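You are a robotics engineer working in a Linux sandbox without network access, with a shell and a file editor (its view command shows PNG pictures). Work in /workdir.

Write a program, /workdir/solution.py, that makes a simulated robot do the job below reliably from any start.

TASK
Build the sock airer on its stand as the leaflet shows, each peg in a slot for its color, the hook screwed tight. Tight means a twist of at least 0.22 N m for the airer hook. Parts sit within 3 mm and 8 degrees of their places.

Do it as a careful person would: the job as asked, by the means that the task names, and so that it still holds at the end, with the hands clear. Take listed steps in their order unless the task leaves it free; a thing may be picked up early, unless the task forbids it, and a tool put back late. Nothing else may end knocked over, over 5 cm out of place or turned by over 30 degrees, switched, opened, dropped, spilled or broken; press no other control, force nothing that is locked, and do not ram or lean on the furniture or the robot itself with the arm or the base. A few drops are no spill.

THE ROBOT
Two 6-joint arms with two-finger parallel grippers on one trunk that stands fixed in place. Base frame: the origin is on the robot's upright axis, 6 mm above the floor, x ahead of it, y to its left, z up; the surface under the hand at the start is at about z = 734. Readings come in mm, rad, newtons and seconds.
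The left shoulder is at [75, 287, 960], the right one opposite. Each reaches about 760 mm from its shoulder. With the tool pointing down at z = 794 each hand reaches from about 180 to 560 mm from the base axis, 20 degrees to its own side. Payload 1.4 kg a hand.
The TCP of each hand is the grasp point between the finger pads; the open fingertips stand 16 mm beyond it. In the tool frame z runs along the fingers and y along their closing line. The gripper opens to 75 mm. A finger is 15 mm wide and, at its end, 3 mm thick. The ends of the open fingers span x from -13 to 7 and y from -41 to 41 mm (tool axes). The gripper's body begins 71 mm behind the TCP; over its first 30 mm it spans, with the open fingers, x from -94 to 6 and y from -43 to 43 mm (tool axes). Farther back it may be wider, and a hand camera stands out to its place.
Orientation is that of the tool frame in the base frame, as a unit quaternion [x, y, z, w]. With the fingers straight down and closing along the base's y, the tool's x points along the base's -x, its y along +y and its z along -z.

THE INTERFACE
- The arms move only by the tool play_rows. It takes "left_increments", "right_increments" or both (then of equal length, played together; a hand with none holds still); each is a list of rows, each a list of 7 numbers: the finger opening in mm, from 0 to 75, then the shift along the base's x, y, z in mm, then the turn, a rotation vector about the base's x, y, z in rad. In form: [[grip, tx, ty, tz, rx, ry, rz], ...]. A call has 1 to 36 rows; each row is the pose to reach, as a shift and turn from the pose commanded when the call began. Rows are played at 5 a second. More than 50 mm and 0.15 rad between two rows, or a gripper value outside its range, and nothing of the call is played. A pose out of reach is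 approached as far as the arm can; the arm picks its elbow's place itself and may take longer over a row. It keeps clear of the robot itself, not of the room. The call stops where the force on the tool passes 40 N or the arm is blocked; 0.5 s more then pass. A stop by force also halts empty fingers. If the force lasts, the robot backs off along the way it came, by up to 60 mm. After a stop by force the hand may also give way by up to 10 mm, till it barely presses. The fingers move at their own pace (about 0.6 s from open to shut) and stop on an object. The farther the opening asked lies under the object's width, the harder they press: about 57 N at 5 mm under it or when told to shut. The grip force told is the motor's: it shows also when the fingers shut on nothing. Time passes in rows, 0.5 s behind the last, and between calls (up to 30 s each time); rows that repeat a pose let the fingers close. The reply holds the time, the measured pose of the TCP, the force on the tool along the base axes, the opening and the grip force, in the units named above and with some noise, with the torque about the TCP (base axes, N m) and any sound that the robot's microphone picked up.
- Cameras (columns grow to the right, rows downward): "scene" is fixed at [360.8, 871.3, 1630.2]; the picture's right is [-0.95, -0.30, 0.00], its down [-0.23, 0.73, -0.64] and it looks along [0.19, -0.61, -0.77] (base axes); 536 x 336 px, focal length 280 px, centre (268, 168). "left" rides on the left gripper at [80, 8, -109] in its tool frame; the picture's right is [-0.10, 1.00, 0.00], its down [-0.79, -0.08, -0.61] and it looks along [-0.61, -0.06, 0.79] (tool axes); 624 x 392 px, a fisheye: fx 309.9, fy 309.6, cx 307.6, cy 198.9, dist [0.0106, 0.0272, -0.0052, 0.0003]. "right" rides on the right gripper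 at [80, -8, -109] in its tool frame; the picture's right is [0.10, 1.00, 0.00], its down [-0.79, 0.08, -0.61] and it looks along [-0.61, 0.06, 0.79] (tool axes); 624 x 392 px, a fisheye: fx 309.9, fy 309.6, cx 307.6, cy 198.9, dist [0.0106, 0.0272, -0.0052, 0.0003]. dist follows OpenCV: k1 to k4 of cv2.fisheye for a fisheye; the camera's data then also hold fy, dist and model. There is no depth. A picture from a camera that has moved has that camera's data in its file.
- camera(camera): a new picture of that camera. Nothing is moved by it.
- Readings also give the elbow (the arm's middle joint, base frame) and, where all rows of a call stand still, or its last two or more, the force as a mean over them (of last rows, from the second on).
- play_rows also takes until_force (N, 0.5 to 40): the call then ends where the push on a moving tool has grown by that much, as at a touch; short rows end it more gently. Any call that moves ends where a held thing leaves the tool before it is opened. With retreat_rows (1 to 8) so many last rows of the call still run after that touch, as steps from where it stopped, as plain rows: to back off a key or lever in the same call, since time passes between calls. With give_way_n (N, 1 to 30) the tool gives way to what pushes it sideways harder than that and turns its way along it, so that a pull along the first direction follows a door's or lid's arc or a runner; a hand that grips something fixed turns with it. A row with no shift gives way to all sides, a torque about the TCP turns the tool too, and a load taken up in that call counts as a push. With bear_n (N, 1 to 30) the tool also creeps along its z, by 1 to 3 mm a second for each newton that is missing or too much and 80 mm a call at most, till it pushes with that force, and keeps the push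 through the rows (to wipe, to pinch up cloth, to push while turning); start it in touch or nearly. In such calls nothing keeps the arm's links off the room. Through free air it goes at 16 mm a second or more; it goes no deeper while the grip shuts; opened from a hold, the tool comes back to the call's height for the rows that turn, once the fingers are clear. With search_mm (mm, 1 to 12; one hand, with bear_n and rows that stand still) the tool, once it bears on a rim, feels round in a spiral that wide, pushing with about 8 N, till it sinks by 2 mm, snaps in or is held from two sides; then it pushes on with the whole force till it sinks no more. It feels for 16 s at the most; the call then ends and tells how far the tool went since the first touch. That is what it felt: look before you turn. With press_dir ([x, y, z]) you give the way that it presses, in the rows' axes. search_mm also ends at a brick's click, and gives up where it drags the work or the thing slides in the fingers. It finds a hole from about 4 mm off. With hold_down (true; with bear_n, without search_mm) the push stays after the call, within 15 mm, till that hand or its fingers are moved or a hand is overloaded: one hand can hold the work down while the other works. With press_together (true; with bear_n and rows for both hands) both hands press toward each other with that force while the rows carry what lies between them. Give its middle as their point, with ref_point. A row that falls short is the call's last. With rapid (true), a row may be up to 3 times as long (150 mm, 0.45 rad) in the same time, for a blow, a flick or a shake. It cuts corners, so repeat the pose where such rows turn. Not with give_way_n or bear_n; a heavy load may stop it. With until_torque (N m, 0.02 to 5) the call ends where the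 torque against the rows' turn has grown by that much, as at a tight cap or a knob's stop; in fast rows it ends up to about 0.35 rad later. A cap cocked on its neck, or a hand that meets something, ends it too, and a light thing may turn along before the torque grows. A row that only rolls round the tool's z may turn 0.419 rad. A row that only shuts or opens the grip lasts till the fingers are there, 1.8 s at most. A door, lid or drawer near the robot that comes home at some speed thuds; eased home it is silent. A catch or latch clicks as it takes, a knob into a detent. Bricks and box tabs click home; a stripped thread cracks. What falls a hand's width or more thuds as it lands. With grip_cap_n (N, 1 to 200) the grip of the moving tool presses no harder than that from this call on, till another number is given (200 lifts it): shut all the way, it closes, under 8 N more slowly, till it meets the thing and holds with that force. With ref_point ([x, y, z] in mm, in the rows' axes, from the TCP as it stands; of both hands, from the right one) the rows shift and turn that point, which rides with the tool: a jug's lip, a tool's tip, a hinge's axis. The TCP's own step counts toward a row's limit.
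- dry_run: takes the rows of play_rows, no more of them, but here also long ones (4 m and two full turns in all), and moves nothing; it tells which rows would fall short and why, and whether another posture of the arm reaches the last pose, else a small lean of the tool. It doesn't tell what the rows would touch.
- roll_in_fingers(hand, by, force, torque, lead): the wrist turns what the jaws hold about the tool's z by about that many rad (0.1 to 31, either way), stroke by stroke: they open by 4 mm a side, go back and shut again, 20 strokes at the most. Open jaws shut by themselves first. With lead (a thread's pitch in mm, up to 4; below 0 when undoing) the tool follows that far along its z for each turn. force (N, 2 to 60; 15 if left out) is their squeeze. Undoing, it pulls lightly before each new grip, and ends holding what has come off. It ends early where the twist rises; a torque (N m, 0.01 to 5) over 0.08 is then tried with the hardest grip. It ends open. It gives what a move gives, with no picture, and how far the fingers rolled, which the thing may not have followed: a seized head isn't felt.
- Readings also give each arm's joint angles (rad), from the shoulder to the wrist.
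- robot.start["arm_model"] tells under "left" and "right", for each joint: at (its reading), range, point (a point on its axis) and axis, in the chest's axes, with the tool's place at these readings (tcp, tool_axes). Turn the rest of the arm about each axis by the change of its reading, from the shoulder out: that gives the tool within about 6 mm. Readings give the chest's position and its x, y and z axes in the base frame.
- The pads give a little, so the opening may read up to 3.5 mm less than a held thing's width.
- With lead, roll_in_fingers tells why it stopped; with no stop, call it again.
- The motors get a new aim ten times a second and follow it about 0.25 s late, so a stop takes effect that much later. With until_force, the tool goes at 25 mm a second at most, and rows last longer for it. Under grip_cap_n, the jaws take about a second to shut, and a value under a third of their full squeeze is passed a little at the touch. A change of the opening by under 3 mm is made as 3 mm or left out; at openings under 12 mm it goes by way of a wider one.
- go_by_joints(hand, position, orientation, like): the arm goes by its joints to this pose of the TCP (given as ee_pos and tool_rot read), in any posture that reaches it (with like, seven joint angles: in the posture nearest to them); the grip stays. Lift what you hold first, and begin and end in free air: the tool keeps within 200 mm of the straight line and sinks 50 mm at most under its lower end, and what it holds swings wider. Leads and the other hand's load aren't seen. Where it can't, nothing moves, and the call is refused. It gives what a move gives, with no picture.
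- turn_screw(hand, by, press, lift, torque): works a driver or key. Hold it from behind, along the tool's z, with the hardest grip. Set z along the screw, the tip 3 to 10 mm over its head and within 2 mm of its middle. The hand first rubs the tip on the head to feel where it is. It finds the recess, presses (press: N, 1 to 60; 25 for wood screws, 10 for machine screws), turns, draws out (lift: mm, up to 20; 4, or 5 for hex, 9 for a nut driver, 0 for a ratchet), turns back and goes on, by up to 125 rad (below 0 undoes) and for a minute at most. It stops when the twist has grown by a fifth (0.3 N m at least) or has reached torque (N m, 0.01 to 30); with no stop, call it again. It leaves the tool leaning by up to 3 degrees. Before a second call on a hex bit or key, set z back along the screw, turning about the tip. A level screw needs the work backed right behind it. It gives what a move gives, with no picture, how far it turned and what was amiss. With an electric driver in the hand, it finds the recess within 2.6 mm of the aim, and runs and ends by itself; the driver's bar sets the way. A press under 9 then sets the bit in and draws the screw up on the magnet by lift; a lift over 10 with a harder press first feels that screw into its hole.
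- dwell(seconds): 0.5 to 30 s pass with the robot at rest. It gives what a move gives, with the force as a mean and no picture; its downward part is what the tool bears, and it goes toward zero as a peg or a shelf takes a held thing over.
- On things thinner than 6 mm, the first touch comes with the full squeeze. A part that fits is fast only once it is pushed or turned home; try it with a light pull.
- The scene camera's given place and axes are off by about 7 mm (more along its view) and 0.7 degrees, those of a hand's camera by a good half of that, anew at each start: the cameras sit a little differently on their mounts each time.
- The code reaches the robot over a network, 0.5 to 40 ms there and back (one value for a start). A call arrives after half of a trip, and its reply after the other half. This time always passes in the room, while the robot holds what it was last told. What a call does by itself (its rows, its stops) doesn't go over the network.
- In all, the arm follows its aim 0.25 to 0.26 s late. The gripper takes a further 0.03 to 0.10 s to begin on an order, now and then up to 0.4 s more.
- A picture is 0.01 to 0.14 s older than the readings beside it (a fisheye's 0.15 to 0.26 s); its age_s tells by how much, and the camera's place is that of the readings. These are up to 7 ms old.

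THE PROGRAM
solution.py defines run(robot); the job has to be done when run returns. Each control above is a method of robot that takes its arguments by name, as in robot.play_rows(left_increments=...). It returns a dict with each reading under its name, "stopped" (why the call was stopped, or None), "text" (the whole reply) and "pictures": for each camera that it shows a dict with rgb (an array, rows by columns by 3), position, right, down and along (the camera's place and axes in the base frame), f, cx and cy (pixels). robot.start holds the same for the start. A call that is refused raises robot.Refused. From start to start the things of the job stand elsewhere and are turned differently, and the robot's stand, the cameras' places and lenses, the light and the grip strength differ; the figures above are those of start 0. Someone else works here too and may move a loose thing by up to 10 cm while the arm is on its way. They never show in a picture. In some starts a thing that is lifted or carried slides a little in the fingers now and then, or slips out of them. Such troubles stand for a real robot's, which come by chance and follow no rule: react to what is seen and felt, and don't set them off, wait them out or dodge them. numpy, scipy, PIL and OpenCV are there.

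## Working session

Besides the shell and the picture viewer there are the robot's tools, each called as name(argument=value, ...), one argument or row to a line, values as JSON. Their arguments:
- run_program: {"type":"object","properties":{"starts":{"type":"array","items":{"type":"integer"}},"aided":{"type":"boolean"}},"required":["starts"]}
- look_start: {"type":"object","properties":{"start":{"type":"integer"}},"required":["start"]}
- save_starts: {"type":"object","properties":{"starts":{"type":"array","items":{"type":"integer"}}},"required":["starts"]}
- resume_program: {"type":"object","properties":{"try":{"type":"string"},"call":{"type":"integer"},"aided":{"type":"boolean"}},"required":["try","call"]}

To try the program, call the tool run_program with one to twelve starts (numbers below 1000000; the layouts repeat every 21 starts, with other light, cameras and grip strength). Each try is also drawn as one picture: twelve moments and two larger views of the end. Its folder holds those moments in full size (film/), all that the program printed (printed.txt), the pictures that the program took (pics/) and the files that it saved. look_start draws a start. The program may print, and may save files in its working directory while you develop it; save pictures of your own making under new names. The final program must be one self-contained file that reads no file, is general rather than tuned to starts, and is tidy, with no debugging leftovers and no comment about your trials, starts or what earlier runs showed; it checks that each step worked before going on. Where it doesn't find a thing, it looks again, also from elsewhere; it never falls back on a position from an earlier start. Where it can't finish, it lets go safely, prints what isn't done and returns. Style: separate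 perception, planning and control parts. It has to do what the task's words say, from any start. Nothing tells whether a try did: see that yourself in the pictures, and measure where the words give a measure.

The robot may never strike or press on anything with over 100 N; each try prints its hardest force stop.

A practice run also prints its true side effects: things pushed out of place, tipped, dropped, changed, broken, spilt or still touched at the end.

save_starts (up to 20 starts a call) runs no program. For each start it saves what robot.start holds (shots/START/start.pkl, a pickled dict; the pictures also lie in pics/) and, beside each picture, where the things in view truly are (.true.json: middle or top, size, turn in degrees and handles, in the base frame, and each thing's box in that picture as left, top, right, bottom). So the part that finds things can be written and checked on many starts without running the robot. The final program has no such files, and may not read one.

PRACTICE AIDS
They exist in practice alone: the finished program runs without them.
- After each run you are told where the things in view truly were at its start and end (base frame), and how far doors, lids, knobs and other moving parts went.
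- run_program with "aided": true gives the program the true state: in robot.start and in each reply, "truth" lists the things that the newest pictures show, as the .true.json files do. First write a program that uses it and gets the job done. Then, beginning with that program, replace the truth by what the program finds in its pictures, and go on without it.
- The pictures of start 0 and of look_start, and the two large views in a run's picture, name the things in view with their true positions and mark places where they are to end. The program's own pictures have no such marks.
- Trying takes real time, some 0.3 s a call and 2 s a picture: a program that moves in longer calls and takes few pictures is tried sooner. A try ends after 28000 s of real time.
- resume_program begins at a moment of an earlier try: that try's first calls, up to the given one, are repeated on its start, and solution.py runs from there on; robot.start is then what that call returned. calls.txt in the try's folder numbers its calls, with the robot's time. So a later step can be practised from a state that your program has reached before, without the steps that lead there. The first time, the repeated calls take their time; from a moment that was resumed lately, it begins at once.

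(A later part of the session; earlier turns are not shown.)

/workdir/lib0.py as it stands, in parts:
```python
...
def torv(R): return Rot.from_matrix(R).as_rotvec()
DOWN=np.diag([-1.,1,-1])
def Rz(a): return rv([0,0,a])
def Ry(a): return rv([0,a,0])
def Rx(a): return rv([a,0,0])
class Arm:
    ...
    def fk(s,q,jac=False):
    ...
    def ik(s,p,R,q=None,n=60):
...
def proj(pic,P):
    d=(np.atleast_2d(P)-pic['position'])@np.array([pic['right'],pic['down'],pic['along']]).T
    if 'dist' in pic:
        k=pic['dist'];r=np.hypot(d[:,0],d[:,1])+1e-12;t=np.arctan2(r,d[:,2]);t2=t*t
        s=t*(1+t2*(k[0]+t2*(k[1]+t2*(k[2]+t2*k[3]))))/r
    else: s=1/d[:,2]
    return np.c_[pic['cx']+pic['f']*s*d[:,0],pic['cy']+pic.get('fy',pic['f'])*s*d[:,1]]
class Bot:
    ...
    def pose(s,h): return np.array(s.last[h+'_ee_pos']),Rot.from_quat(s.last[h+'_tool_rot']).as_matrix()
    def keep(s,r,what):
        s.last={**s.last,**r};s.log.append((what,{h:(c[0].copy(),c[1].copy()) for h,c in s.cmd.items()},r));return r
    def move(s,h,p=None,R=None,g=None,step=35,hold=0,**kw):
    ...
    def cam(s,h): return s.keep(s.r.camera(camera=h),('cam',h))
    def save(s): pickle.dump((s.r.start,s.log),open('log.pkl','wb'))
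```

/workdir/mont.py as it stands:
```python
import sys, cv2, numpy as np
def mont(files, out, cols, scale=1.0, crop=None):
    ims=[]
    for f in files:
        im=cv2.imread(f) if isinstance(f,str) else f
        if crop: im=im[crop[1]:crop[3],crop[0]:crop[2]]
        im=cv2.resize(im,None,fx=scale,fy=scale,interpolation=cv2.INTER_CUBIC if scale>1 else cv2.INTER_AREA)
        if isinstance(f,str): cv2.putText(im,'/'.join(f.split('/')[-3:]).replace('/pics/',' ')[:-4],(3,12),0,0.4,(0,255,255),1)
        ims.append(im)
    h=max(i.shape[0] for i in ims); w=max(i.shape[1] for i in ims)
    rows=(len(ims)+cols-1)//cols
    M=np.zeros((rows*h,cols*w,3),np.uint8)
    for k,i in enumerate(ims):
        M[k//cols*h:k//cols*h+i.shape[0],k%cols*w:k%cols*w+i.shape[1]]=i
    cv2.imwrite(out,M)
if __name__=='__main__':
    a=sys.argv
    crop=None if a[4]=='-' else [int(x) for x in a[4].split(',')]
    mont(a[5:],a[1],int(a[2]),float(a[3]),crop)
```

View /workdir/v/a.png

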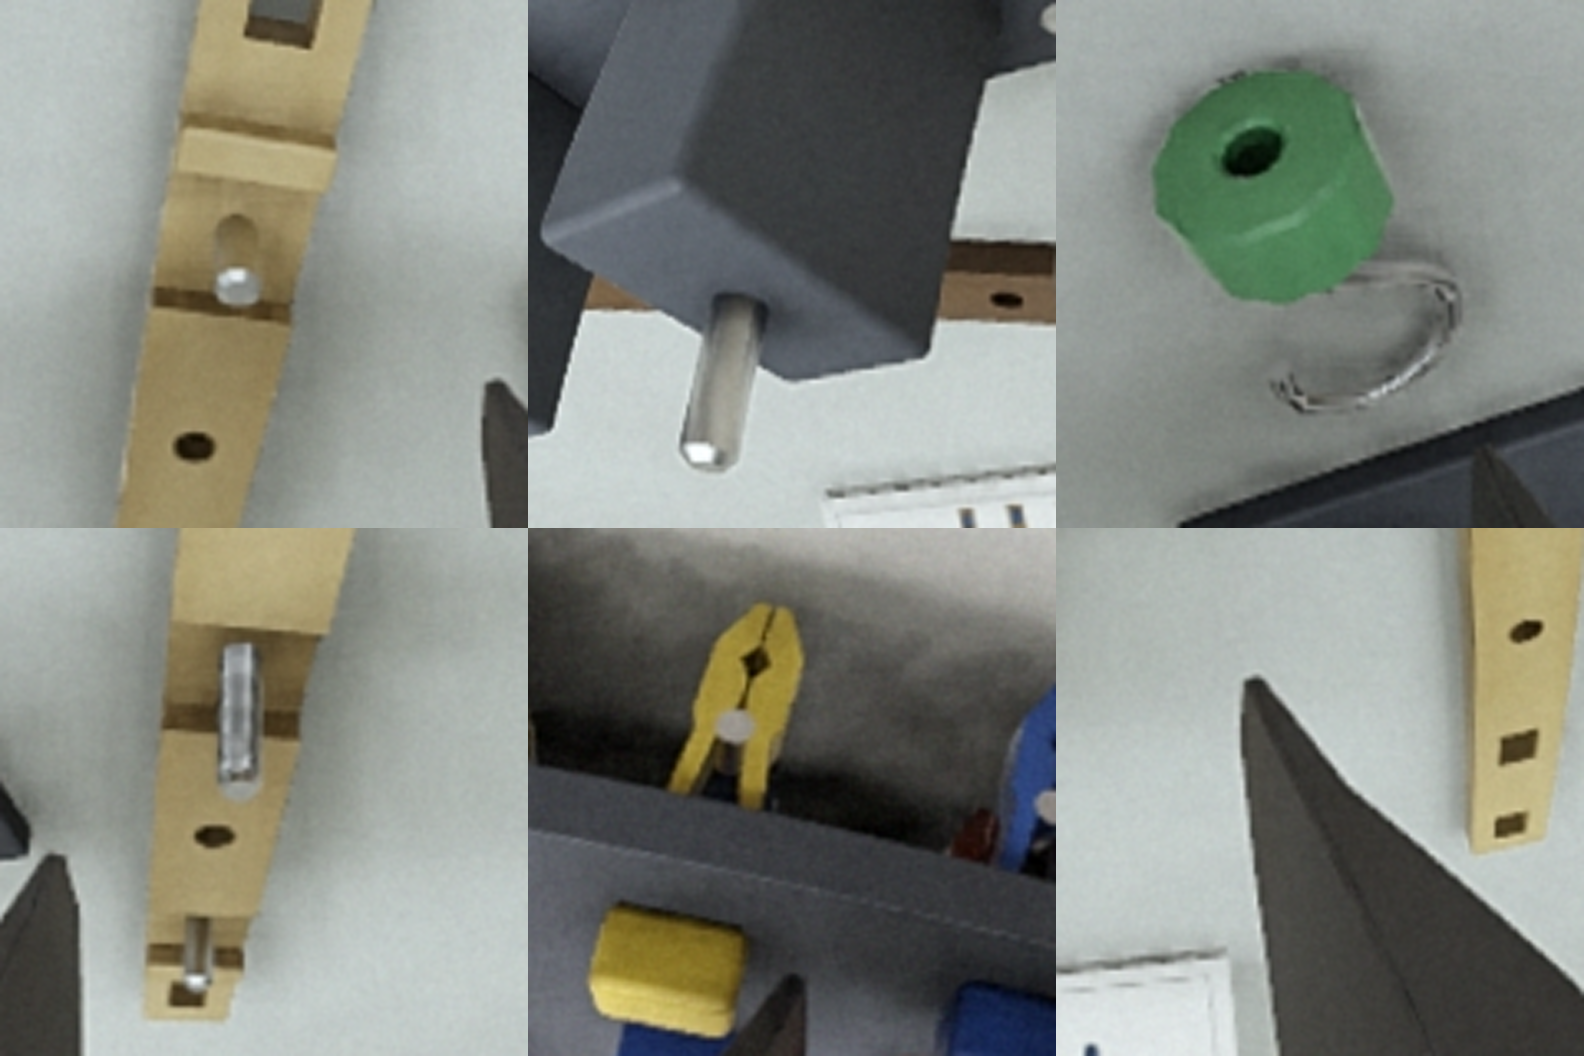

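```bash
cd /workdir; cat > solution.py <<'E'
import sys,time; sys.path.insert(0,'/workdir')
from lib0 import *
import lib0
lib0.print=lambda *a,**k:None
def run(robot):
    b=Bot(robot);rng=np.random.default_rng(1);t0=time.time()
    CAM=np.array([80,0,-109.])
    for h,sg in(('left',1),('right',-1)):
        A=b.arm[h];o='right' if h=='left' else 'left'
        b.move(o,[300,-sg*420,980],Ry(-.3)@DOWN)
        b.move(h,[400,sg*280,950],Ry(-.3)@DOWN)
        q=A.ik(*b.cmd[h])[0]
        n=0
        while n<34:
            tg=np.array([[560,90,780],[570,260,750],[590,450,740],[560,90,780],[460,-130,800]][rng.integers(5)] if h=='left' else [[460,-200,800],[540,40,780],[560,90,780]][rng.integers(3)],float)
            az=np.arctan2(tg[1]-sg*300,tg[0]-60)
            R=Rz(az)@Ry(-rng.uniform(-.1,.6))@Rx(rng.uniform(-.35,.35))@Rz(rng.uniform(-1.8,1.8))@DOWN
            d=R@np.array([-.42+rng.uniform(-.1,.1),rng.uniform(-.2,.2),.9]);d/=np.linalg.norm(d)
            c=tg-d*rng.uniform(190,330);p=c-R@CAM
            if p[2]<875 or c[2]<910 or (p+R@[-94,0,-71])[2]<900 or p[0]<330 or c[0]<260: continue
            qn,e=A.ik(p,R,q)
            if e>.1 or qn[2]<.55 or np.min(np.minimum(qn-A.rng[:,0],A.rng[:,1]-qn))<.12 or abs(qn[5]-q[5])>2.2: continue
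            path=[A.fk(q+(qn-q)*t) for t in np.linspace(0,1,8)]
            if min(x[0][2] for x in path)<865: continue
            p0,R0=b.cmd[h];N=int(np.abs(qn-q).max()/.085)+2
            if N>33: continue
            rows=[]
            for t in np.linspace(0,1,N+1)[1:]:
                pp,RR=A.fk(q+(qn-q)*t);rows.append([75.,*map(float,pp-p0),*map(float,torv(RR@R0.T))])
            try: r=robot.play_rows(**{h+'_increments':rows+[rows[-1]]})
            except robot.Refused as ex: print(ex);continue
            b.cmd[h]=(p,R);b.keep(r,('move',h));b.cam(h);n+=1;q=qn
            if 'reach' in r['text'] or r['stopped']: print(r['text'][-400:]); b.cmd[h]=b.pose(h);q=A.ik(*b.cmd[h],q)[0]
        b.move(h,[480,sg*330,900],Ry(-.3)@DOWN)
        b.move(h,[420,sg*450,820],Ry(-.1)@DOWN)
        for g in(75,50,28,14,0,75):
            b.move(h,g=g,hold=4);b.cam(h)
        print(time.time()-t0)
    h='left'
    b.move('right',[300,-420,980],Ry(-.3)@DOWN)
    b.move(h,[520,250,900],Ry(-.3)@DOWN)
    p=np.array([520,250,900.])
    for ax in range(3):
        for k in [1,2,3,4,5,6,8,10,14,18,17,16,15,14,12,10,8,6,4,2,0]:
            b.move(h,p+np.eye(3)[ax]*k)
    for k in range(4): b.keep(robot.dwell(seconds=1),('dwell',h))
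    for k in range(6):
        b.move(h,p+[0,0,40],step=[30,10,4][k%3]);b.move(h,p,step=[30,10,4][k%3])
    print(time.time()-t0)
    b.save()
E
```

```text
(no output)
```

run_program(
  starts=[0],
)

```text
start 0: the program ran to its end; ended at 360 s after 249 calls; force stops 0; side effects: none; picture: runs/006_start0/film.png
truly, at the start (base frame, mm): airer spine middle [574.0, 265.0, 758.0], turned -25.0 degrees; cross bar middle [584.0, 619.0, 740.0], turned -18.0 degrees; cross bar middle [648.0, 400.0, 740.0], turned 9.0 degrees; cross bar middle [593.0, 510.0, 740.0], turned 5.0 degrees; cover strip middle [648.0, 19.0, 739.0], turned -120.0 degrees; red hanging peg middle [539.0, -239.0, 777.0], turned -96.0 degrees; red hanging peg middle [446.0, -176.0, 777.0], turned -96.0 degrees; yellow hanging peg middle [402.0, -117.0, 777.0], turned -96.0 degrees; yellow hanging peg middle [391.0, -224.0, 777.0], turned -96.0 degrees; yellow hanging peg middle [435.0, -282.0, 777.0], turned -96.0 degrees; yellow hanging peg middle [501.0, -127.0, 777.0], turned -96.0 degrees; yellow hanging peg middle [490.0, -234.0, 777.0], turned -96.0 degrees; yellow hanging peg middle [533.0, -293.0, 777.0], turned -96.0 degrees; blue hanging peg middle [396.0, -170.0, 777.0], turned -96.0 degrees; blue hanging peg middle [385.0, -277.0, 777.0], turned -96.0 degrees; blue hanging peg middle [451.0, -122.0, 777.0], turned -96.0 degrees
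truly, at the end (base frame, mm): airer spine middle [574.0, 265.0, 758.0], turned -25.0 degrees; cross bar middle [584.0, 619.0, 740.0], turned -18.0 degrees; cross bar middle [648.0, 400.0, 740.0], turned 9.0 degrees; cross bar middle [593.0, 510.0, 740.0], turned 5.0 degrees; cover strip middle [648.0, 19.0, 739.0], turned -120.0 degrees; red hanging peg middle [446.0, -176.0, 777.0], turned -96.0 degrees; yellow hanging peg middle [402.0, -117.0, 777.0], turned -96.0 degrees; yellow hanging peg middle [391.0, -224.0, 777.0], turned -96.0 degrees; yellow hanging peg middle [435.0, -282.0, 777.0], turned -96.0 degrees; yellow hanging peg middle [501.0, -127.0, 777.0], turned -96.0 degrees; yellow hanging peg middle [490.0, -234.0, 777.0], turned -96.0 degrees; yellow hanging peg middle [533.0, -293.0, 777.0], turned -96.0 degrees; blue hanging peg middle [396.0, -170.0, 777.0], turned -96.0 degrees; blue hanging peg middle [385.0, -277.0, 777.0], turned -96.0 degrees; blue hanging peg middle [451.0, -122.0, 777.0], turned -96.0 degrees; blue hanging peg middle [440.0, -229.0, 777.0], turned -96.0 degrees
86.90616512298584
172.5069453716278
205.01914143562317
```

```bash
cd /workdir; python3 - <<'E'
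import pickle,glob,cv2,json,numpy as np
from mont import mont
from lib0 import *
s,log=pickle.load(open('/workdir/runs/006_start0/log.pkl','rb'))
A={h:Arm(s,h) for h in('left','right')}
prev={h:A[h].q0 for h in A}
np.set_printoptions(precision=1,suppress=True,linewidth=200)
for (k,h),cmd,r in log[-80:]:
    if k=='cam': continue
    qm=np.array(r[h+'_joint angles'])[A[h].idx]
    q,e=A[h].ik(np.array(r[h+'_ee_pos']),Rot.from_quat(r[h+'_tool_rot']).as_matrix(),qm)
    qc,e=A[h].ik(*cmd[h],qm)
    print(k[0],cmd[h][0]-[520,250,900],np.array(r[h+'_ee_pos'])-[520,250,900],((q-qc)*1000).round().astype(int),r[h+'_ft_force']); prev[h]=q
pics=[r['pictures'][h]['rgb'][...,::-1] for (k,h),c,r in log if k=='cam']
mont([pics[i] for i in (34,35,36,37,38,74,76,78)],'v/a.png',3,.85)
E
```

```text
m [0. 0. 0.] [-2.9  0.5  1.3] [ -2 -20  28 -14  -6  -4] [-3.5, 1.2, 0.2]
m [1. 0. 0.] [-1.5 -0.2  1.7] [ -2 -18  24 -12  -8  -3] [-1.5, -0.1, 0.6]
m [2. 0. 0.] [ 1.  -0.4  1.3] [-2 -9 10 -5 -8 -2] [-1.5, 0.6, 0.3]
m [3. 0. 0.] [ 2.4 -0.4  1.8] [ -2 -10  10  -6  -8  -3] [-1.3, -0.4, 0.2]
m [4. 0. 0.] [4.  1.1 1.5] [-5 -8  8 -6 -9 -2] [-2.4, -0.3, -1.6]
m [5. 0. 0.] [ 5.2 -0.6  2. ] [-1 -6  3 -3 -8 -2] [-1.8, 0.6, 0.1]
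m [6. 0. 0.] [ 5.5 -0.2  2.3] [-2 -8  4 -1 -8 -1] [-2.2, 0.7, -0.3]
m [8. 0. 0.] [ 7.6 -0.4  1.7] [-2 -7  5 -2 -8 -1] [-1.6, -1.1, 0.4]
m [10.  0.  0.] [10.  -0.6  2.7] [-1 -7  2 -1 -8  0] [-2.4, 1.3, -0.7]
m [14.  0.  0.] [13.8 -0.5  2.1] [-2 -6  2 -1 -8  0] [-6.8, 0.1, -1.5]
m [18.  0.  0.] [17.4 -1.3  1.7] [  0 -10  11  -7  -7   1] [-1.9, 0.9, -0.4]
m [17.  0.  0.] [17.4 -1.4  1.7] [ 0 -5  2 -4 -7  1] [-1.3, -0.3, 0.5]
m [16.  0.  0.] [17.4 -1.6  2. ] [ 0  0 -7  1 -7  1] [0.4, -0.1, -0.1]
m [15.  0.  0.] [16.1 -0.9  0.4] [-1  3 -7  2 -8  0] [1.9, -0.7, 1.1]
m [14.  0.  0.] [15.6 -1.2  0. ] [ -1   8 -14   6  -8   0] [0.8, 0.1, 0.0]
m [12.  0.  0.] [10.8 -0.9 -4.7] [-1 13 -5  6 -8  1] [2.0, -0.3, -0.3]
m [10.  0.  0.] [ 8.8 -0.4 -2.7] [-2 10 -7 10 -8  0] [2.2, -1.4, 0.2]
m [8. 0. 0.] [ 7.4 -0.3 -2.8] [ -2  12 -11  11  -8  -1] [1.0, -0.2, 0.8]
m [6. 0. 0.] [ 6.1 -0.2 -2.9] [ -2  15 -16  13  -8  -1] [1.7, -0.8, -0.1]
m [4. 0. 0.] [ 3.  -0.9 -2.9] [ 0  9 -4  6 -7 -1] [5.4, -0.4, 0.8]
m [2. 0. 0.] [ 0.4 -0.1 -3.1] [ -3   5   2   2 -10  -1] [2.4, 1.2, 0.3]
m [0. 0. 0.] [-1.2  0.2 -2.7] [ -4   7  -2   5 -10  -2] [3.9, -0.2, 0.1]
m [0. 1. 0.] [-1.7  0.5 -2.9] [ -2   5   2   3 -10   0] [2.2, 0.0, 0.9]
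m [0. 2. 0.] [-1.7  1.2 -3. ] [-1  5  2  3 -7  1] [-0.3, 0.4, 0.8]
m [0. 3. 0.] [-1.8  2.3 -3.1] [-1  5  3  2 -7  0] [0.7, 0.4, 0.3]
m [0. 4. 0.] [-1.5  3.3 -3.1] [-1  8 -3  7 -7  2] [0.3, 0.4, 0.2]
m [0. 5. 0.] [-1.4  4.1 -2.7] [ 0  7 -1  5 -7  3] [3.8, -0.8, 1.0]
m [0. 6. 0.] [-1.4  4.  -3.1] [ 3 10 -5  8 -4  5] [0.8, 0.3, 0.4]
m [0. 8. 0.] [-1.5  6.9 -2.9] [ 1  9 -4  8 -5  4] [-2.5, -0.2, 0.9]
m [ 0. 10.  0.] [-1.4  9.7 -2.5] [ 0  7 -2  6 -3  2] [0.8, 0.3, 0.7]
m [ 0. 14.  0.] [-1.  13.8 -2.3] [-1  6 -2  4 -2  4] [4.4, -0.4, 0.6]
m [ 0. 18.  0.] [-0.9 18.2 -2.8] [-1  9 -5  7  0  3] [1.5, 0.3, -0.3]
m [ 0. 17.  0.] [-1.  17.7 -3. ] [-2  9 -3  6 -1  2] [0.6, 0.6, -0.7]
m [ 0. 16.  0.] [-1.3 17.2 -2.7] [-3  7 -2  6 -1  1] [1.7, -0.2, -0.1]
m [ 0. 15.  0.] [-1.3 16.3 -2.5] [-3  4  2  3 -1 -1] [1.0, -0.2, 0.5]
m [ 0. 14.  0.] [-1.3 15.8 -2.9] [-4  7 -1  5 -2 -4] [-3.7, 0.3, -1.1]
m [ 0. 12.  0.] [-1.5 14.5 -2.6] [-5  3  4  1 -2 -5] [0.9, 0.2, -0.7]
m [ 0. 10.  0.] [-1.6 12.2 -3.1] [-5  5  2  3 -2 -4] [-1.8, 1.0, -0.3]
m [0. 8. 0.] [-2.   9.7 -3. ] [-4  4  5  2 -4 -4] [-0.2, -0.3, -1.1]
m [0. 6. 0.] [-1.6  7.  -2.4] [-4  3  4  1 -6 -3] [-0.2, 0.3, -0.1]
m [0. 4. 0.] [-0.6  5.4 -0.9] [-5  0  4 -1 -8 -4] [3.6, 0.2, 0.1]
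m [0. 2. 0.] [-0.9  2.9 -1.3] [-4 -1  7 -4 -8 -5] [0.0, 0.6, -0.1]
m [0. 0. 0.] [-1.   0.6 -1. ] [-3 -2  7 -3 -7 -2] [-1.0, 0.3, -0.4]
m [0. 0. 1.] [-1.   0.9 -0.8] [-4 -2 10 -6 -7 -3] [-0.3, 0.4, 0.0]
m [0. 0. 2.] [-1.4  1.  -0.7] [ -5  -1  12  -7 -10  -5] [0.8, 0.1, -0.4]
m [0. 0. 3.] [-0.3  0.2  1. ] [-3  0  9 -8 -9 -4] [-2.5, 1.8, -0.8]
m [0. 0. 4.] [-0.4  0.7  2.1] [ -4   1   6  -5 -10  -5] [-0.8, 0.0, -0.6]
m [0. 0. 5.] [-0.7  0.6  2.8] [ -4   0   9  -7 -10  -5] [-0.7, 0.6, -0.5]
m [0. 0. 6.] [-0.4 -0.1  4.6] [-3  1  4 -3 -9 -3] [-0.9, 0.1, -0.7]
m [0. 0. 8.] [-0.3  1.8  5.9] [ -7   3   3  -2 -10  -5] [-3.1, 0.8, -1.0]
m [ 0.  0. 10.] [-0.2  0.2  7.8] [-3  2  5 -5 -7 -4] [-1.3, 0.0, -0.7]
m [ 0.  0. 14.] [ 1.   0.3 13.1] [-4  5 -4 -1 -9 -4] [0.8, -0.4, -0.2]
m [ 0.  0. 18.] [-0.1  0.1 15.4] [ -3   5   2  -3 -10  -4] [-0.4, 0.3, -0.7]
m [ 0.  0. 17.] [ 0.   0.1 15.4] [ -3   5  -2   1 -10  -4] [-0.3, 0.4, -0.5]
m [ 0.  0. 16.] [ 0.   0.1 15.3] [ -3   5  -5   5 -10  -4] [0.6, 0.1, 0.5]
m [ 0.  0. 15.] [-0.1  0.2 14.7] [ -4   4  -6   6 -10  -4] [0.4, 0.0, 0.0]
m [ 0.  0. 14.] [-0.7  0.1 12.5] [ -3   4  -1   3 -10  -4] [0.6, 0.3, 0.3]
m [ 0.  0. 12.] [-0.4 -0.4 12.7] [-2  3 -8  9 -9 -3] [4.6, -0.7, 0.6]
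m [ 0.  0. 10.] [-0.2  0.8 10.7] [ -5   1  -4   5 -10  -3] [5.0, -0.9, 1.2]
m [0. 0. 8.] [0.  0.2 9. ] [-3  2 -7  7 -9 -4] [1.3, -0.7, 0.0]
m [0. 0. 6.] [-0.9  0.4  5.8] [-3  3 -4  8 -8 -2] [1.3, 0.6, 0.9]
m [0. 0. 4.] [-0.3  0.2  4.7] [-3  1 -4  5 -9 -2] [-0.3, 0.5, 1.0]
m [0. 0. 2.] [-1.1  0.2  2.6] [-3 -1 -2  7 -7 -2] [-0.1, 0.7, -0.2]
m [0. 0. 0.] [-0.2  0.3  2.2] [-4 -2 -6  8 -9 -4] [-0.5, 0.5, 1.2]
d [0. 0. 0.] [-0.2  0.3  2.3] [-4 -2 -6  8 -9 -4] [0.4, -0.3, 0.5]
d [0. 0. 0.] [-0.2  0.3  2.3] [-4 -2 -6  8 -9 -4] [0.4, -0.4, 0.7]
d [0. 0. 0.] [-0.2  0.3  2.3] [-4 -2 -6  8 -9 -4] [0.3, 0.4, 0.0]
d [0. 0. 0.] [-0.2  0.3  2.3] [-4 -2 -6  8 -9 -4] [-0.6, -0.4, 0.6]
m [ 0.  0. 40.] [-1.1 -0.2 37.9] [-2  2  5  0 -7 -1] [-5.0, 0.7, -1.6]
m [0. 0. 0.] [-0.3 -0.6  3.4] [-1 -4 -6  9 -8 -2] [4.3, -0.7, 0.2]
m [ 0.  0. 40.] [-0.8  0.3 38.9] [-3  1  3  1 -7 -2] [-3.2, 0.1, -2.9]
m [0. 0. 0.] [-0.6 -0.1  1.3] [-3 -3  0  3 -9 -3] [0.7, 0.5, 0.8]
m [ 0.  0. 40.] [-0.3 -0.4 38.6] [-2  1  4 -3 -9 -3] [-0.4, 1.0, -0.2]
m [0. 0. 0.] [ 0.6 -0.4  3.7] [ -2  -1 -13  12  -8  -1] [1.5, -0.2, 0.8]
m [ 0.  0. 40.] [ 0.   0.9 37.9] [-5  1  6 -5 -9 -2] [-3.1, -0.1, -1.0]
m [0. 0. 0.] [-0.5 -0.7  1.2] [-1 -2 -1  3 -9 -2] [4.0, -0.1, 0.4]
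m [ 0.  0. 40.] [-1.3  0.2 37.8] [-3 -2 12 -6 -9 -2] [-0.7, -0.9, -1.2]
m [0. 0. 0.] [-1.   0.6  1.6] [-4 -3 -1  6 -9 -3] [3.4, -0.4, 0.7]
m [ 0.  0. 40.] [ 1.  -0.3 40.8] [-2  0 -3 -1 -8 -1] [-2.1, 0.3, -1.0]
m [0. 0. 0.] [-0.8 -0.3  1.7] [-2 -4  0  4 -9 -1] [0.5, -0.8, 0.8]
```

View /workdir/v/a.png

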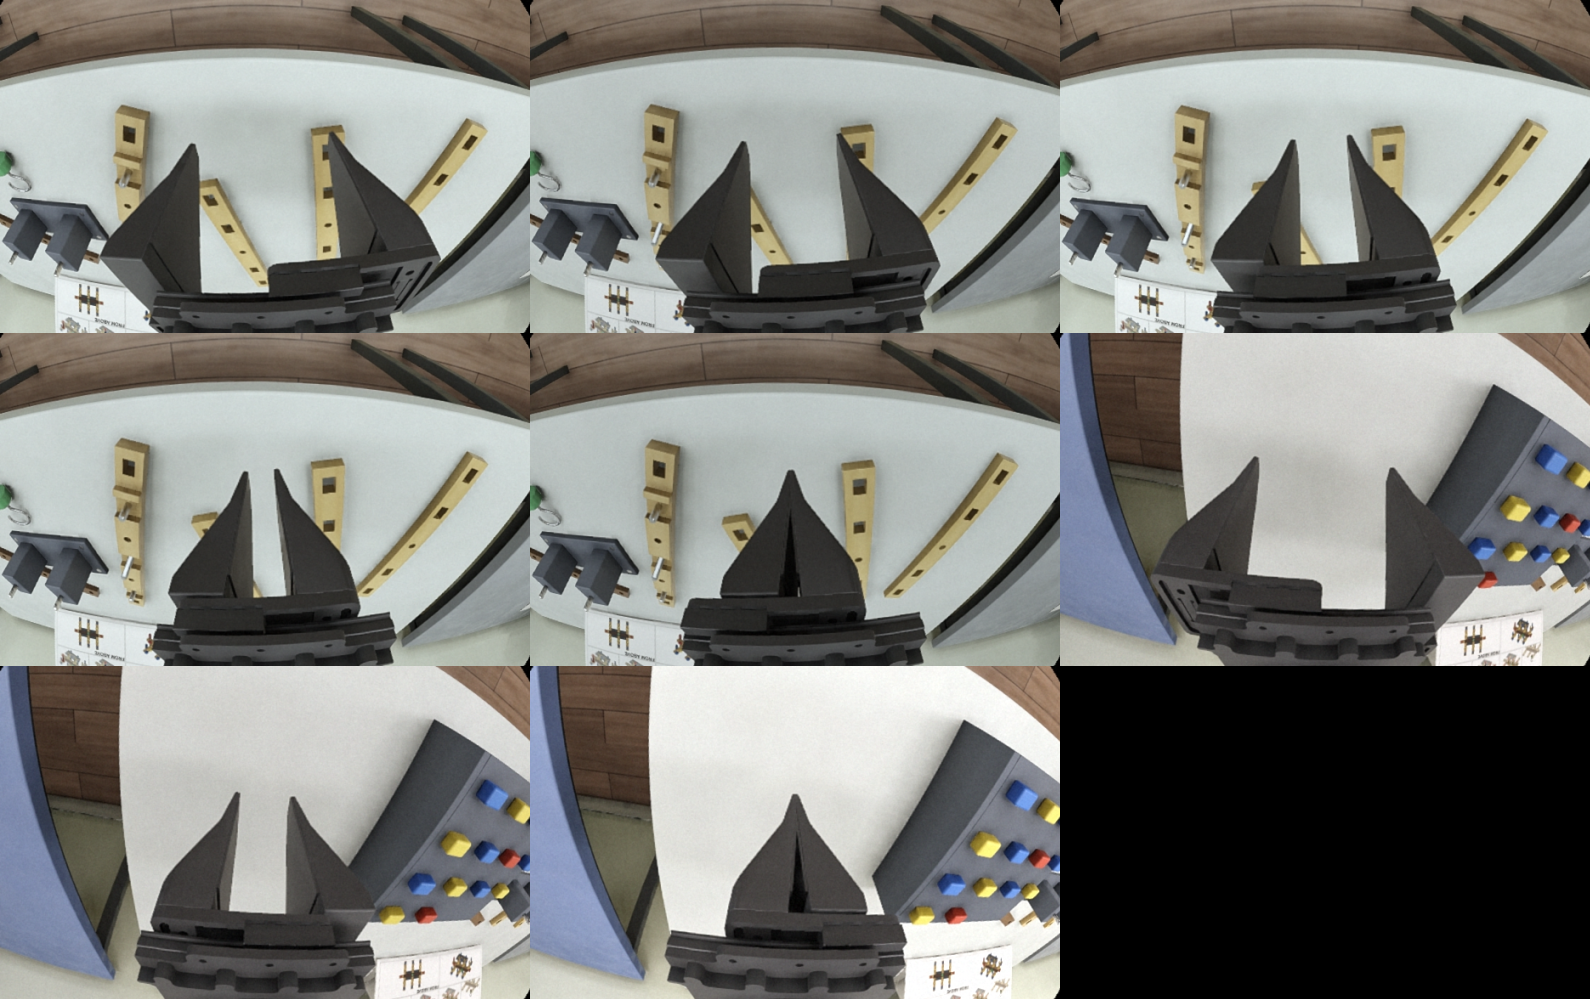

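```bash
cd /workdir; cat > sfm.py <<'E'
# offline: feature-based bundle adjustment to learn how true camera poses differ from the readings
import pickle,cv2,sys,numpy as np
from lib0 import *
from scipy.optimize import least_squares
from scipy.sparse import lil_matrix
s,log=pickle.load(open('/workdir/runs/006_start0/log.pkl','rb'))
pics=[];last=None
for (k,h),c,r in log:
    if k=='cam':
        p=dict(r['pictures'][h]);p['h']=h;p['read']=last;pics.append(p)
    else: last=r
pickle.dump((s,pics),open('cal0.pkl','wb'))
T={}
import json
th=json.load(open('shots/0/pics/000_left.true.json'))['things']
ims=[]
for i in (0,3,7,12,42,47):
    p=pics[i];im=cv2.resize(p['rgb'][...,::-1],None,fx=1,fy=1)
    for t in th:
        c=np.array(t['centre']);R=Rz(np.radians(t['yaw']));sz=np.array(t['size'])/2
        z=sz[2] if 'spine' not in t['name'] else -sz[2]
        C=np.array([[-1,-1],[1,-1],[1,1],[-1,1],[-1,-1]])*sz[:2]
        P=np.vstack([np.linspace(C[k],C[k+1],8) for k in range(4)])
        uv=proj(p,np.c_[P,np.full(len(P),z)]@R.T+c)
        cv2.polylines(im,[uv.round().astype(np.int32)],False,(255,0,255),1)
    ims.append(im)
from mont import mont
mont(ims,'v/a.png',3,.85)
E
python3 sfm.py
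```

```text
(no output)
```

View /workdir/v/a.png

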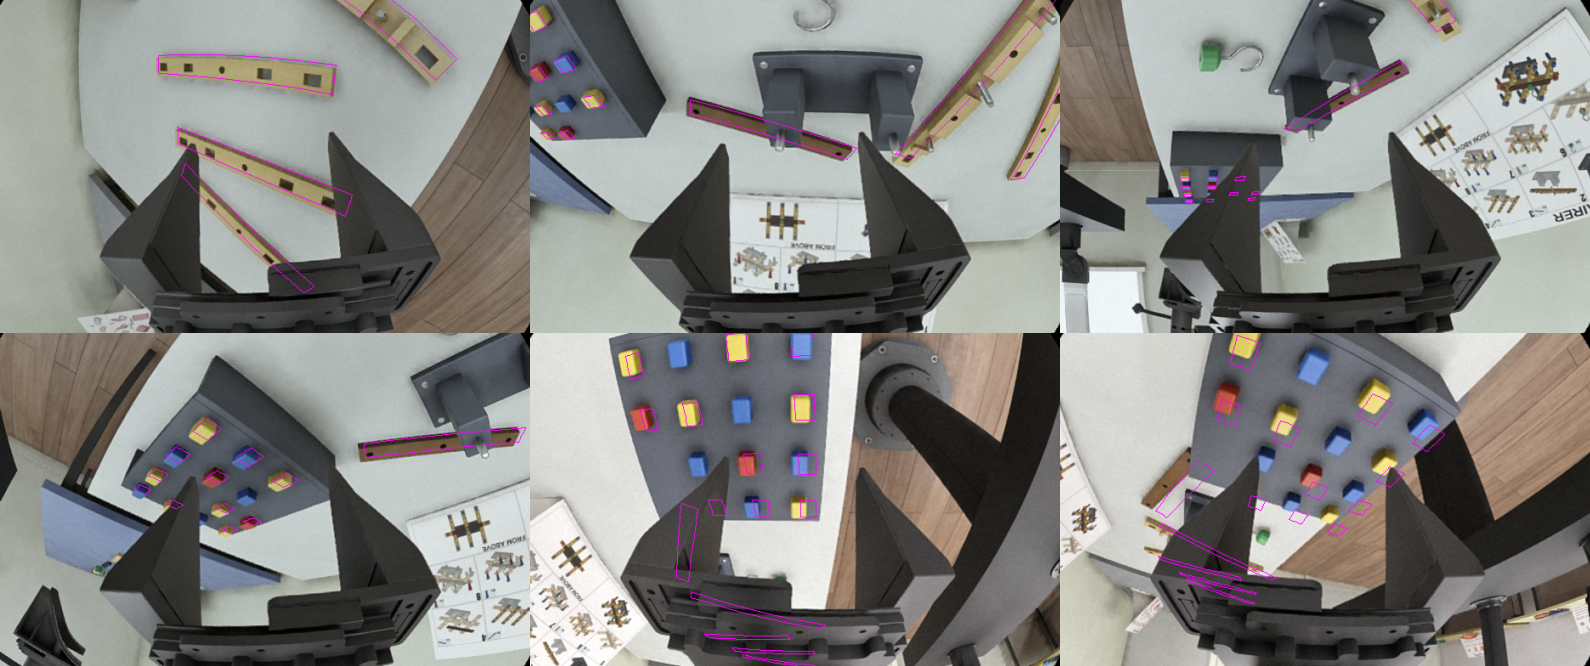

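```bash
mkdir -p /workdir/src; cd /workdir; cat > src/a_geometry.py <<'E'
import math
from dataclasses import dataclass, field

import cv2
import numpy as np
from scipy.spatial.transform import Rotation

# =============================================================================
# Geometry. Lengths are in mm, angles in rad; a pose is a 4 x 4 matrix.
# =============================================================================

DEG = math.pi / 180
X, Y, Z = np.eye(3)
DOWN = np.diag([-1.0, 1.0, -1.0])


def unit(v):
    v = np.asarray(v, float)
    return v / (np.linalg.norm(v, axis=-1, keepdims=True) + 1e-12)


def skew(v):
    return np.array([[0, -v[2], v[1]], [v[2], 0, -v[0]], [-v[1], v[0], 0]])


def rot(w):
    """Rotation matrix of a rotation vector."""
    angle = math.sqrt(w[0] * w[0] + w[1] * w[1] + w[2] * w[2])
    if angle < 1e-9:
        return np.eye(3)
    k = skew(w) / angle
    return np.eye(3) + math.sin(angle) * k + (1 - math.cos(angle)) * (k @ k)


def rotvec(r):
    return Rotation.from_matrix(r).as_rotvec()


def pose(p=(0, 0, 0), r=None):
    t = np.eye(4)
    t[:3, 3] = p
    if r is not None:
        t[:3, :3] = r
    return t


def flat_pose(p, yaw):
    return pose(p, rot(Z * yaw))


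def inv(t):
    return pose(-t[:3, :3].T @ t[:3, 3], t[:3, :3].T)


def apply(t, points):
    return np.asarray(points, float) @ t[:3, :3].T + t[:3, 3]


def shifted(t, d):
    return pose(t[:3, 3] + d, t[:3, :3])


def nudged(t, d):
    """The pose shifted by d[:3] and turned by d[3:] about its own origin, in world axes."""
    return pose(t[:3, 3] + d[:3], rot(d[3:]) @ t[:3, :3])


def difference(a, b):
    """The nudge that takes pose b to pose a."""
    return np.r_[a[:3, 3] - b[:3, 3], rotvec(a[:3, :3] @ b[:3, :3].T)]


def yaw_of(t):
    return math.atan2(t[1, 0], t[0, 0])


def wrap(angle, period=2 * math.pi):
    return (angle + period / 2) % period - period / 2


def norm(v):
    return float(np.linalg.norm(v))


E
cat > src/b_shapes.py <<'E'
# =============================================================================
# The kit. Sizes are those of a kit of scale 1; the scale is measured at run time.
# =============================================================================

TABLE, WOOD, COVER, DARK, STEEL, YELLOW, BLUE, RED, GREEN = range(9)


class Shape:
    """Solid boxes for hiding and collisions, and edge samples for fitting pictures.

    An edge sample is a row: point, tangent, the two face normals, rounding radius, material.
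    """

    def __init__(self):
        self.lo, self.hi, self.material, self.edges = [], [], [], []

    def solid(self, lo, hi, material):
        self.lo.append(lo)
        self.hi.append(hi)
        self.material.append(material)

    def edge(self, a, b, face_a, face_b, material, radius=0.0, count=None):
        a, b = np.array(a, float), np.array(b, float)
        count = count or int(max(3, min(40, norm(b - a) / 4)))
        inset = radius * (np.array(face_a) + face_b)
        for t in (np.arange(count) + 1) / (count + 1):
            self.edges.append([*(a + t * (b - a) - inset), *unit(b - a), *face_a, *face_b, radius, material])

    def outline(self, lo, hi, material, radius=0.0, count=None):
        """The twelve edges of a box."""
        ends = np.array([lo, hi], float)
        for k in range(3):
            i, j = (k + 1) % 3, (k + 2) % 3
            for si in (0, 1):
                for sj in (0, 1):
                    a, b = np.zeros(3), np.zeros(3)
                    a[i] = b[i] = ends[si, i]
                    a[j] = b[j] = ends[sj, j]
                    a[k], b[k] = ends[0, k] + radius, ends[1, k] - radius
                    self.edge(a, b, np.eye(3)[i] * (2 * si - 1), np.eye(3)[j] * (2 * sj - 1), material, radius, count)

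    def box(self, lo, hi, material, radius=0.0, count=None):
        self.solid(lo, hi, material)
        self.outline(lo, hi, material, radius, count)

    def slotted_strip(self, length, width, height, slots, slot_size, material):
        half, (sx, sy) = length / 2, np.array(slot_size) / 2
        self.outline((-half, -width / 2, 0), (half, width / 2, height), material)
        self.solid((-half, -width / 2, 0), (half, -sy, height), material)
        self.solid((-half, sy, 0), (half, width / 2, height), material)
        cuts = [-half] + [x + d for x in slots for d in (-sx, sx)] + [half]
        for a, b in zip(cuts[::2], cuts[1::2]):
            self.solid((a, -sy, 0), (b, sy, height), material)
        for x in slots:
            for s in (-1, 1):
                self.edge((x - sx, s * sy, height), (x + sx, s * sy, height), Z, -s * Y, material, count=5)
                self.edge((x + s * sx, -sy, height), (x + s * sx, sy, height), Z, -s * X, material, count=5)

    def hole(self, x, z, radius, material):
        for a in np.arange(12) * math.pi / 6:
            out = np.array([math.cos(a), math.sin(a), 0])
            self.edges.append([*(radius * out + (x, 0, z)), -out[1], out[0], 0, *Z, *-out, -1.0, material])

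    def pin(self, x, bottom, top, radius):
        self.solid((x - radius, -radius, bottom), (x + radius, radius, top), STEEL)

    def done(self):
        self.lo, self.hi = np.array(self.lo, float), np.array(self.hi, float)
        self.material, self.edges = np.array(self.material), np.array(self.edges, float)
        self.low, self.high = self.lo.min(0), self.hi.max(0)
        return self


E
cat > geo.py <<'E'
G0=dict(W=28.,bL=268.,bH=12.,s1=63.,s2=116.,sl=17.,sw=12.,br=4.,
 pL=334.,pH=12.,pT=24.,P=100.,nw=29.,lip=8.,ps=150.,ph=50.,pr=4.4,pin=36.,stud=47.,
 cL=227.,cH=10.,cr=4.,
 tL=160.,tW=76.,tH=8.,qx=30.,qy=44.,qH=74.,tp=94.,
 capx=22.,capy=16.,capH=12.,capr=1.5,rH=68.,rL=200.,rW=200.,gx=54.,gy=50.,rcy=0.)
def shapes(g,ns):
    globals().update({k:v for k,v in ns.items() if not k.startswith('_')})
    class O: pass
    d=O();d.__dict__.update(g);w=d.W/2
    bar=Shape();bar.slotted_strip(d.bL,d.W,d.bH,[-d.s2,-d.s1,d.s1,d.s2],(d.sl,d.sw),WOOD);bar.hole(0,d.bH,d.br,WOOD)
    sp=Shape();sp.slotted_strip(d.pL,d.W,d.pH,[-d.ps,d.ps],(d.sl,d.sw),WOOD)
    for s in(-1,1):
        for a,b,c in((d.nw/2,d.P-d.nw/2,10),(d.P+d.nw/2,d.P+d.nw/2+d.lip,5)):
            a,b=sorted((s*a,s*b));sp.box((a,-w,d.pH),(b,w,d.pT),WOOD,count=c)
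        sp.hole(s*d.ph,d.pT,d.pr,WOOD);sp.pin(s*d.P,d.pH,d.pin,3.5)
    sp.pin(0,d.pH,d.stud,4)
    co=Shape();co.box((-d.cL/2,-w,0),(d.cL/2,w,d.cH),COVER)
    for x in(-d.P,0,d.P): co.hole(x,d.cH,d.cr,COVER)
    st=Shape();st.box((-d.tL/2,-d.tW/2,0),(d.tL/2,d.tW/2,d.tH),DARK,1.,count=16)
    for s in(-1,1):
        st.box((s*d.ph-d.qx/2,-d.qy/2,0),(s*d.ph+d.qx/2,d.qy/2,d.qH),DARK,1.,count=8);st.pin(s*d.ph,d.qH,d.tp,4)
    ra=Shape();ra.box((-d.rL/2,d.rcy-d.rW/2,d.rH-10),(d.rL/2,d.rcy+d.rW/2,d.rH),DARK,count=20)
    for s in(-1,1):
        a,b=sorted((s*d.rL/2,s*(d.rL/2-8)));ra.solid((a,d.rcy-d.rW/2,0),(b,d.rcy+d.rW/2,d.rH-10),DARK)
    for k,c in enumerate('YBYBBRBYYBYB..RY'):
        if c=='.':continue
        x,y=(k%4-1.5)*d.gx,(k//4-1.5)*d.gy
        ra.box((x-d.capx/2,y-d.capy/2,d.rH),(x+d.capx/2,y+d.capy/2,d.rH+d.capH),{'Y':YELLOW,'B':BLUE,'R':RED}[c],d.capr,count=3)
    return dict(bar=bar.done(),spine=sp.done(),cover=co.done(),stand=st.done(),rack=ra.done())
E
cat > src/d_pictures.py <<'E'
# =============================================================================
# Perception 1: pictures, and the edges in them that a model of the scene predicts.
# =============================================================================

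# Colours of top faces against a white table, by material.
COLOURS = np.array([(1.0, 1.0, 1.0), (0.98, 0.84, 0.52), (0.56, 0.37, 0.24), (0.40, 0.41, 0.47), (0.7, 0.7, 0.7),
                    (1.0, 0.88, 0.33), (0.26, 0.45, 0.80), (0.76, 0.22, 0.18), (0.36, 0.68, 0.43)])
SIDE_SHADE = 0.68
LIGHTNESS_WEIGHT = 0.55


def features(rgb):
    """Log lightness, yellowness and redness."""
    r, g, b = np.moveaxis(np.maximum(rgb, 0) + 0.05, -1, 0)
    return np.stack([LIGHTNESS_WEIGHT * np.log((r + g + b) / 3), np.log((r + g) / (2 * b)), np.log(r / g)], -1)


class Lens:
    def __init__(self, data):
        self.f = np.array([data['f'], data.get('fy', data['f'])])
        self.centre = np.array([data['cx'], data['cy']])
        self.k = np.array(data['dist'])
        self.size = np.array(data['rgb'].shape[1::-1])

    def bend(self, t):
        k, t2 = self.k, t * t
        return (t * (1 + t2 * (k[0] + t2 * (k[1] + t2 * (k[2] + t2 * k[3])))),
                1 + t2 * (3 * k[0] + t2 * (5 * k[1] + t2 * (7 * k[2] + 9 * t2 * k[3]))))

    def project(self, p):
        r = np.hypot(p[..., 0], p[..., 1]) + 1e-9
        return self.centre + self.f * p[..., :2] * (self.bend(np.arctan2(r, p[..., 2]))[0] / r)[..., None]

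    def jacobian(self, p):
        """Pixels per mm along the camera's axes: (n, 2, 3)."""
        return np.stack([self.project(p + 0.05 * e) - self.project(p - 0.05 * e) for e in np.eye(3)], -1) * 10

    def rays(self, uv):
        xy = (np.asarray(uv, float) - self.centre) / self.f
        r = np.linalg.norm(xy, axis=-1) + 1e-9
        t = r.copy()
        for _ in range(5):
            value, slope = self.bend(t)
            t = t - (value - r) / slope
        return np.concatenate([xy * (np.sin(t) / r)[..., None], np.cos(t)[..., None]], -1)


def cast(bodies, origin, rays):
    """First hits of rays on (shape, pose, scale) bodies: distance, material, how far the face looks up."""
    depth = np.full(len(rays), np.inf)
    material = np.full(len(rays), TABLE)
    up = np.ones(len(rays))
    for shape, t, scale in bodies:
        o = (origin - t[:3, 3]) @ t[:3, :3] / scale
        slope = scale / (rays @ t[:3, :3] + 1e-12)
        a, b = (shape.low - o) * slope, (shape.high - o) * slope
        near = np.flatnonzero(np.maximum(np.minimum(a, b).max(1), 0) < np.maximum(a, b).min(1))
        if not len(near):
            continue
        a, b = (shape.lo - o) * slope[near, None], (shape.hi - o) * slope[near, None]
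        entries = np.minimum(a, b)
        enter = entries.max(2)
        enter[(enter > np.maximum(a, b).min(2)) | (enter < 0)] = np.inf
        rows, box = np.arange(len(near)), enter.argmin(1)
        closer = enter[rows, box] < depth[near]
        rows, box, near = rows[closer], box[closer], near[closer]
        depth[near], material[near] = enter[rows, box], shape.material[box]
        up[near] = np.abs(t[2, entries[rows, box].argmax(1)])
    return depth, material, up


@dataclass
class Edges:
    """Edge samples of one body in one picture."""
    index: np.ndarray
    pixel: np.ndarray
    normal: np.ndarray
    rounding: np.ndarray
    contrast: np.ndarray

    def pick(self, keep):
        return Edges(self.index[keep], self.pixel[keep], self.normal[keep], self.rounding[keep], self.contrast[keep])


class Picture:
    def __init__(self, data, free):
        self.lens = Lens(data)
        self.free = free
        rgb = data['rgb'].astype(np.float32)
        some = rgb[::4, ::4][free[::4, ::4]]
        blue = some[:, 2]
        self.rgb = rgb / np.median(some[blue >= np.percentile(blue, 55)], axis=0).astype(np.float32)
        self.features = features(cv2.GaussianBlur(self.rgb, (0, 0), 0.6)).astype(np.float32)

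    def is_free(self, uv):
        inside = np.all((uv > 2) & (uv < self.lens.size - 3), axis=-1)
        u, v = np.moveaxis(np.where(inside[..., None], uv, 0).round().astype(int), -1, 0)
        return inside & self.free[v, u]

    @staticmethod
    def sample(image, uv):
        return cv2.remap(image, uv.astype(np.float32), None, cv2.INTER_LINEAR, borderMode=cv2.BORDER_REPLICATE)

    def predict_edges(self, camera, body, bodies):
        """The edges of a body that show from this camera pose, with the contrast to expect across them."""
        shape, t, scale = body
        e = shape.edges
        to_camera = inv(camera) @ t
        p = apply(to_camera, e[:, :3] * scale)
        tangent, face_a, face_b = (e[:, k:k + 3] @ to_camera[:3, :3].T for k in (3, 6, 9))
        view = unit(p)
        front_a, front_b = -(face_a * view).sum(1), -(face_b * view).sum(1)
        is_hole, radius = e[:, 12] < 0, np.maximum(e[:, 12], 0)
        crease = (front_a > 0) & (front_b > 0)
        keep = np.where(is_hole, front_a > 0.25, np.maximum(front_a, front_b) > 0.02) & ~(crease & (radius > 0))
        keep &= (view[:, 2] > 0.3) & (np.abs((tangent * view).sum(1)) < 0.97) & self.is_free(self.lens.project(p))
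        index = np.flatnonzero(keep)
        p, tangent, face_a, face_b, view, is_hole, radius = (
            v[index] for v in (p, tangent, face_a, face_b, view, is_hole, radius))
        across = unit(np.cross(tangent, view))
        across *= np.where((across * (face_a + face_b)).sum(1) < 0, -1, 1)[:, None]
        jacobian = self.lens.jacobian(p)
        along = unit(np.einsum('nij,nj->ni', jacobian, tangent))
        normal = np.c_[-along[:, 1], along[:, 0]]
        gain = np.einsum('ni,nij,nj->n', normal, jacobian, across)
        normal *= np.sign(gain)[:, None]
        rounding = np.abs(gain) * radius * scale
        pixel = self.lens.project(p) + normal * rounding[:, None]

        distance = np.linalg.norm(p, axis=1)
        offsets = np.stack([-1.6 - 0.5 * rounding, 1.6 + 0.5 * rounding, 0 * rounding - 0.05], 1)
        rays = self.lens.rays(pixel[:, None] + offsets[..., None] * normal[:, None]).reshape(-1, 3)
        depth, material, up = (v.reshape(-1, 3) for v in cast(bodies, camera[:3, 3], rays @ camera[:3, :3].T))
        colour = COLOURS[material[:, :2]] * (SIDE_SHADE + (1 - SIDE_SHADE) * up[:, :2])[..., None]
        contrast = features(colour[:, 1]) - features(colour[:, 0])
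        inward = np.sign(np.einsum('ni,nij,nj->n', normal, jacobian, face_b))
        contrast[is_hole] = np.outer(inward[is_hole], (-0.4, 0, 0))
        seen = (depth[:, 2] > distance - 2.5 - 3 * radius) & (depth[:, :2].min(1) > distance - 14)
        seen &= (material[:, :2] != STEEL).all(1) & (material[:, :2] == e[index, 13:14]).any(1)
        seen &= np.linalg.norm(contrast, axis=1) > 0.1
        return Edges(index, pixel, normal, rounding, contrast).pick(seen)

    def find_edges(self, edges, reach):
        """Moves each predicted edge onto the best step of the expected kind within `reach` pixels."""
        if not len(edges.index):
            return edges
        steps = np.arange(-2 * int(reach + 3.5), 2 * int(reach + 3.5) + 1) / 2
        uv = edges.pixel[:, None] + steps[:, None] * edges.normal[:, None]
        size = np.linalg.norm(edges.contrast, axis=1)
        profile = np.einsum('nkc,nc->nk', self.sample(self.features, uv), edges.contrast / size[:, None])
        rise = np.zeros_like(profile)
        rise[:, 2:-2] = (profile[:, 4:] - profile[:, :-4]) / size[:, None]
        peak = (rise >= np.roll(rise, 1, 1)) & (rise > np.roll(rise, -1, 1)) & (rise > 0.22) & (np.abs(steps) <= reach)
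        score = np.where(peak & self.is_free(uv), np.minimum(rise, 0.8) * np.exp(-0.7 * (steps / reach) ** 2), 0)
        best = score.argmax(1)
        found = score.max(1) > 0
        edges, offset = edges.pick(found), steps[best[found]]
        if not len(offset):
            return edges
        near = np.arange(-4, 5) / 2
        for _ in range(2):
            rgb = self.sample(self.rgb, edges.pixel[:, None] + (offset[:, None] + near)[..., None] * edges.normal[:, None])
            step = rgb[:, -2:].mean(1) - rgb[:, :2].mean(1)
            slope = np.maximum(np.einsum('nkc,nc->nk', np.diff(rgb, axis=1), step), 0) ** 2 + 1e-12
            offset = offset + slope @ (near[1:] - 0.25) / slope.sum(1)
        edges.pixel = edges.pixel + offset[:, None] * edges.normal
        return edges


E
cat > ns.py <<'E'
import glob
def load(pat='abcdefghijklm'):
    ns={}
    src=''
    for f in sorted(glob.glob('/workdir/src/*.py')):
        if f.split('/')[-1][0] in pat: exec(compile(open(f).read(),f,'exec'),ns)
    return ns
E
python3 - <<'E'
import pickle,cv2,numpy as np
from lib0 import *
s,pics=pickle.load(open('cal0.pkl','rb'))
# rectified views
def rect(p,c,yaw,z,L,W,k=4):
    u,v=np.meshgrid(np.arange(-L/2,L/2,1/k),np.arange(W/2,-W/2,-1/k))
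    P=np.c_[u.ravel(),v.ravel(),0*u.ravel()]@Rz(np.radians(yaw)).T+[c[0],c[1],z]
    uv=proj(p,P).reshape(*u.shape,2).astype(np.float32)
    im=cv2.remap(p['rgb'][...,::-1],uv,None,cv2.INTER_CUBIC)
    for x in range(-int(L/2)//10*10,int(L/2),10):
        X=int((x+L/2)*k);cv2.line(im,(X,0),(X,14 if x%50==0 else 6),(0,0,255),1)
    for y in range(-int(W/2)//10*10,int(W/2),10):
        X=int((W/2-y)*k);cv2.line(im,(0,X),(14 if y%50==0 else 6,X),(0,0,255),1)
    return im
sc=[]
for i,p in enumerate(pics[:34]):
    sc.append((i,*[round(float(np.hypot(*(p['position'][:2]-c)))) for c in([574,265],[560,90])],proj(p,[[574,265,758],[560,90,790]]).round().astype(int).tolist()))
print([x for x in sc if x[1]<130 or x[2]<130])
ims=[rect(pics[0],(648,400),9,746,380,44),rect(pics[3],(648,19),-120,744,380,44)]
l=pickle.load(open('runs/005_start0/log.pkl','rb'))[1];pp=[r['pictures'][h] for (k,h),c,r in l if k=='cam']
ims+=[rect(pp[4],(574,265),-25,z,380,44) for z in(746,758)]+[rect(pp[5],(574,265),-25,758,380,44)]
ims+=[np.hstack([rect(pics[3],(560,90),84,742,190,120),rect(pics[3],(560,90),84,808,190,120)])]
cv2.imwrite('v/a.png',np.vstack(ims))
E
```

```text
[(2, 92, 128, [[260, 142], [250, -75]]), (7, 115, 251, [[368, -69], [282, 114]]), (8, 50, 131, [[268, -91], [321, 151]]), (13, 21, 184, [[167, -68], [276, 149]]), (29, 206, 53, [[367, 278], [304, 114]]), (31, 90, 167, [[455, -128], [333, 114]])]
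```

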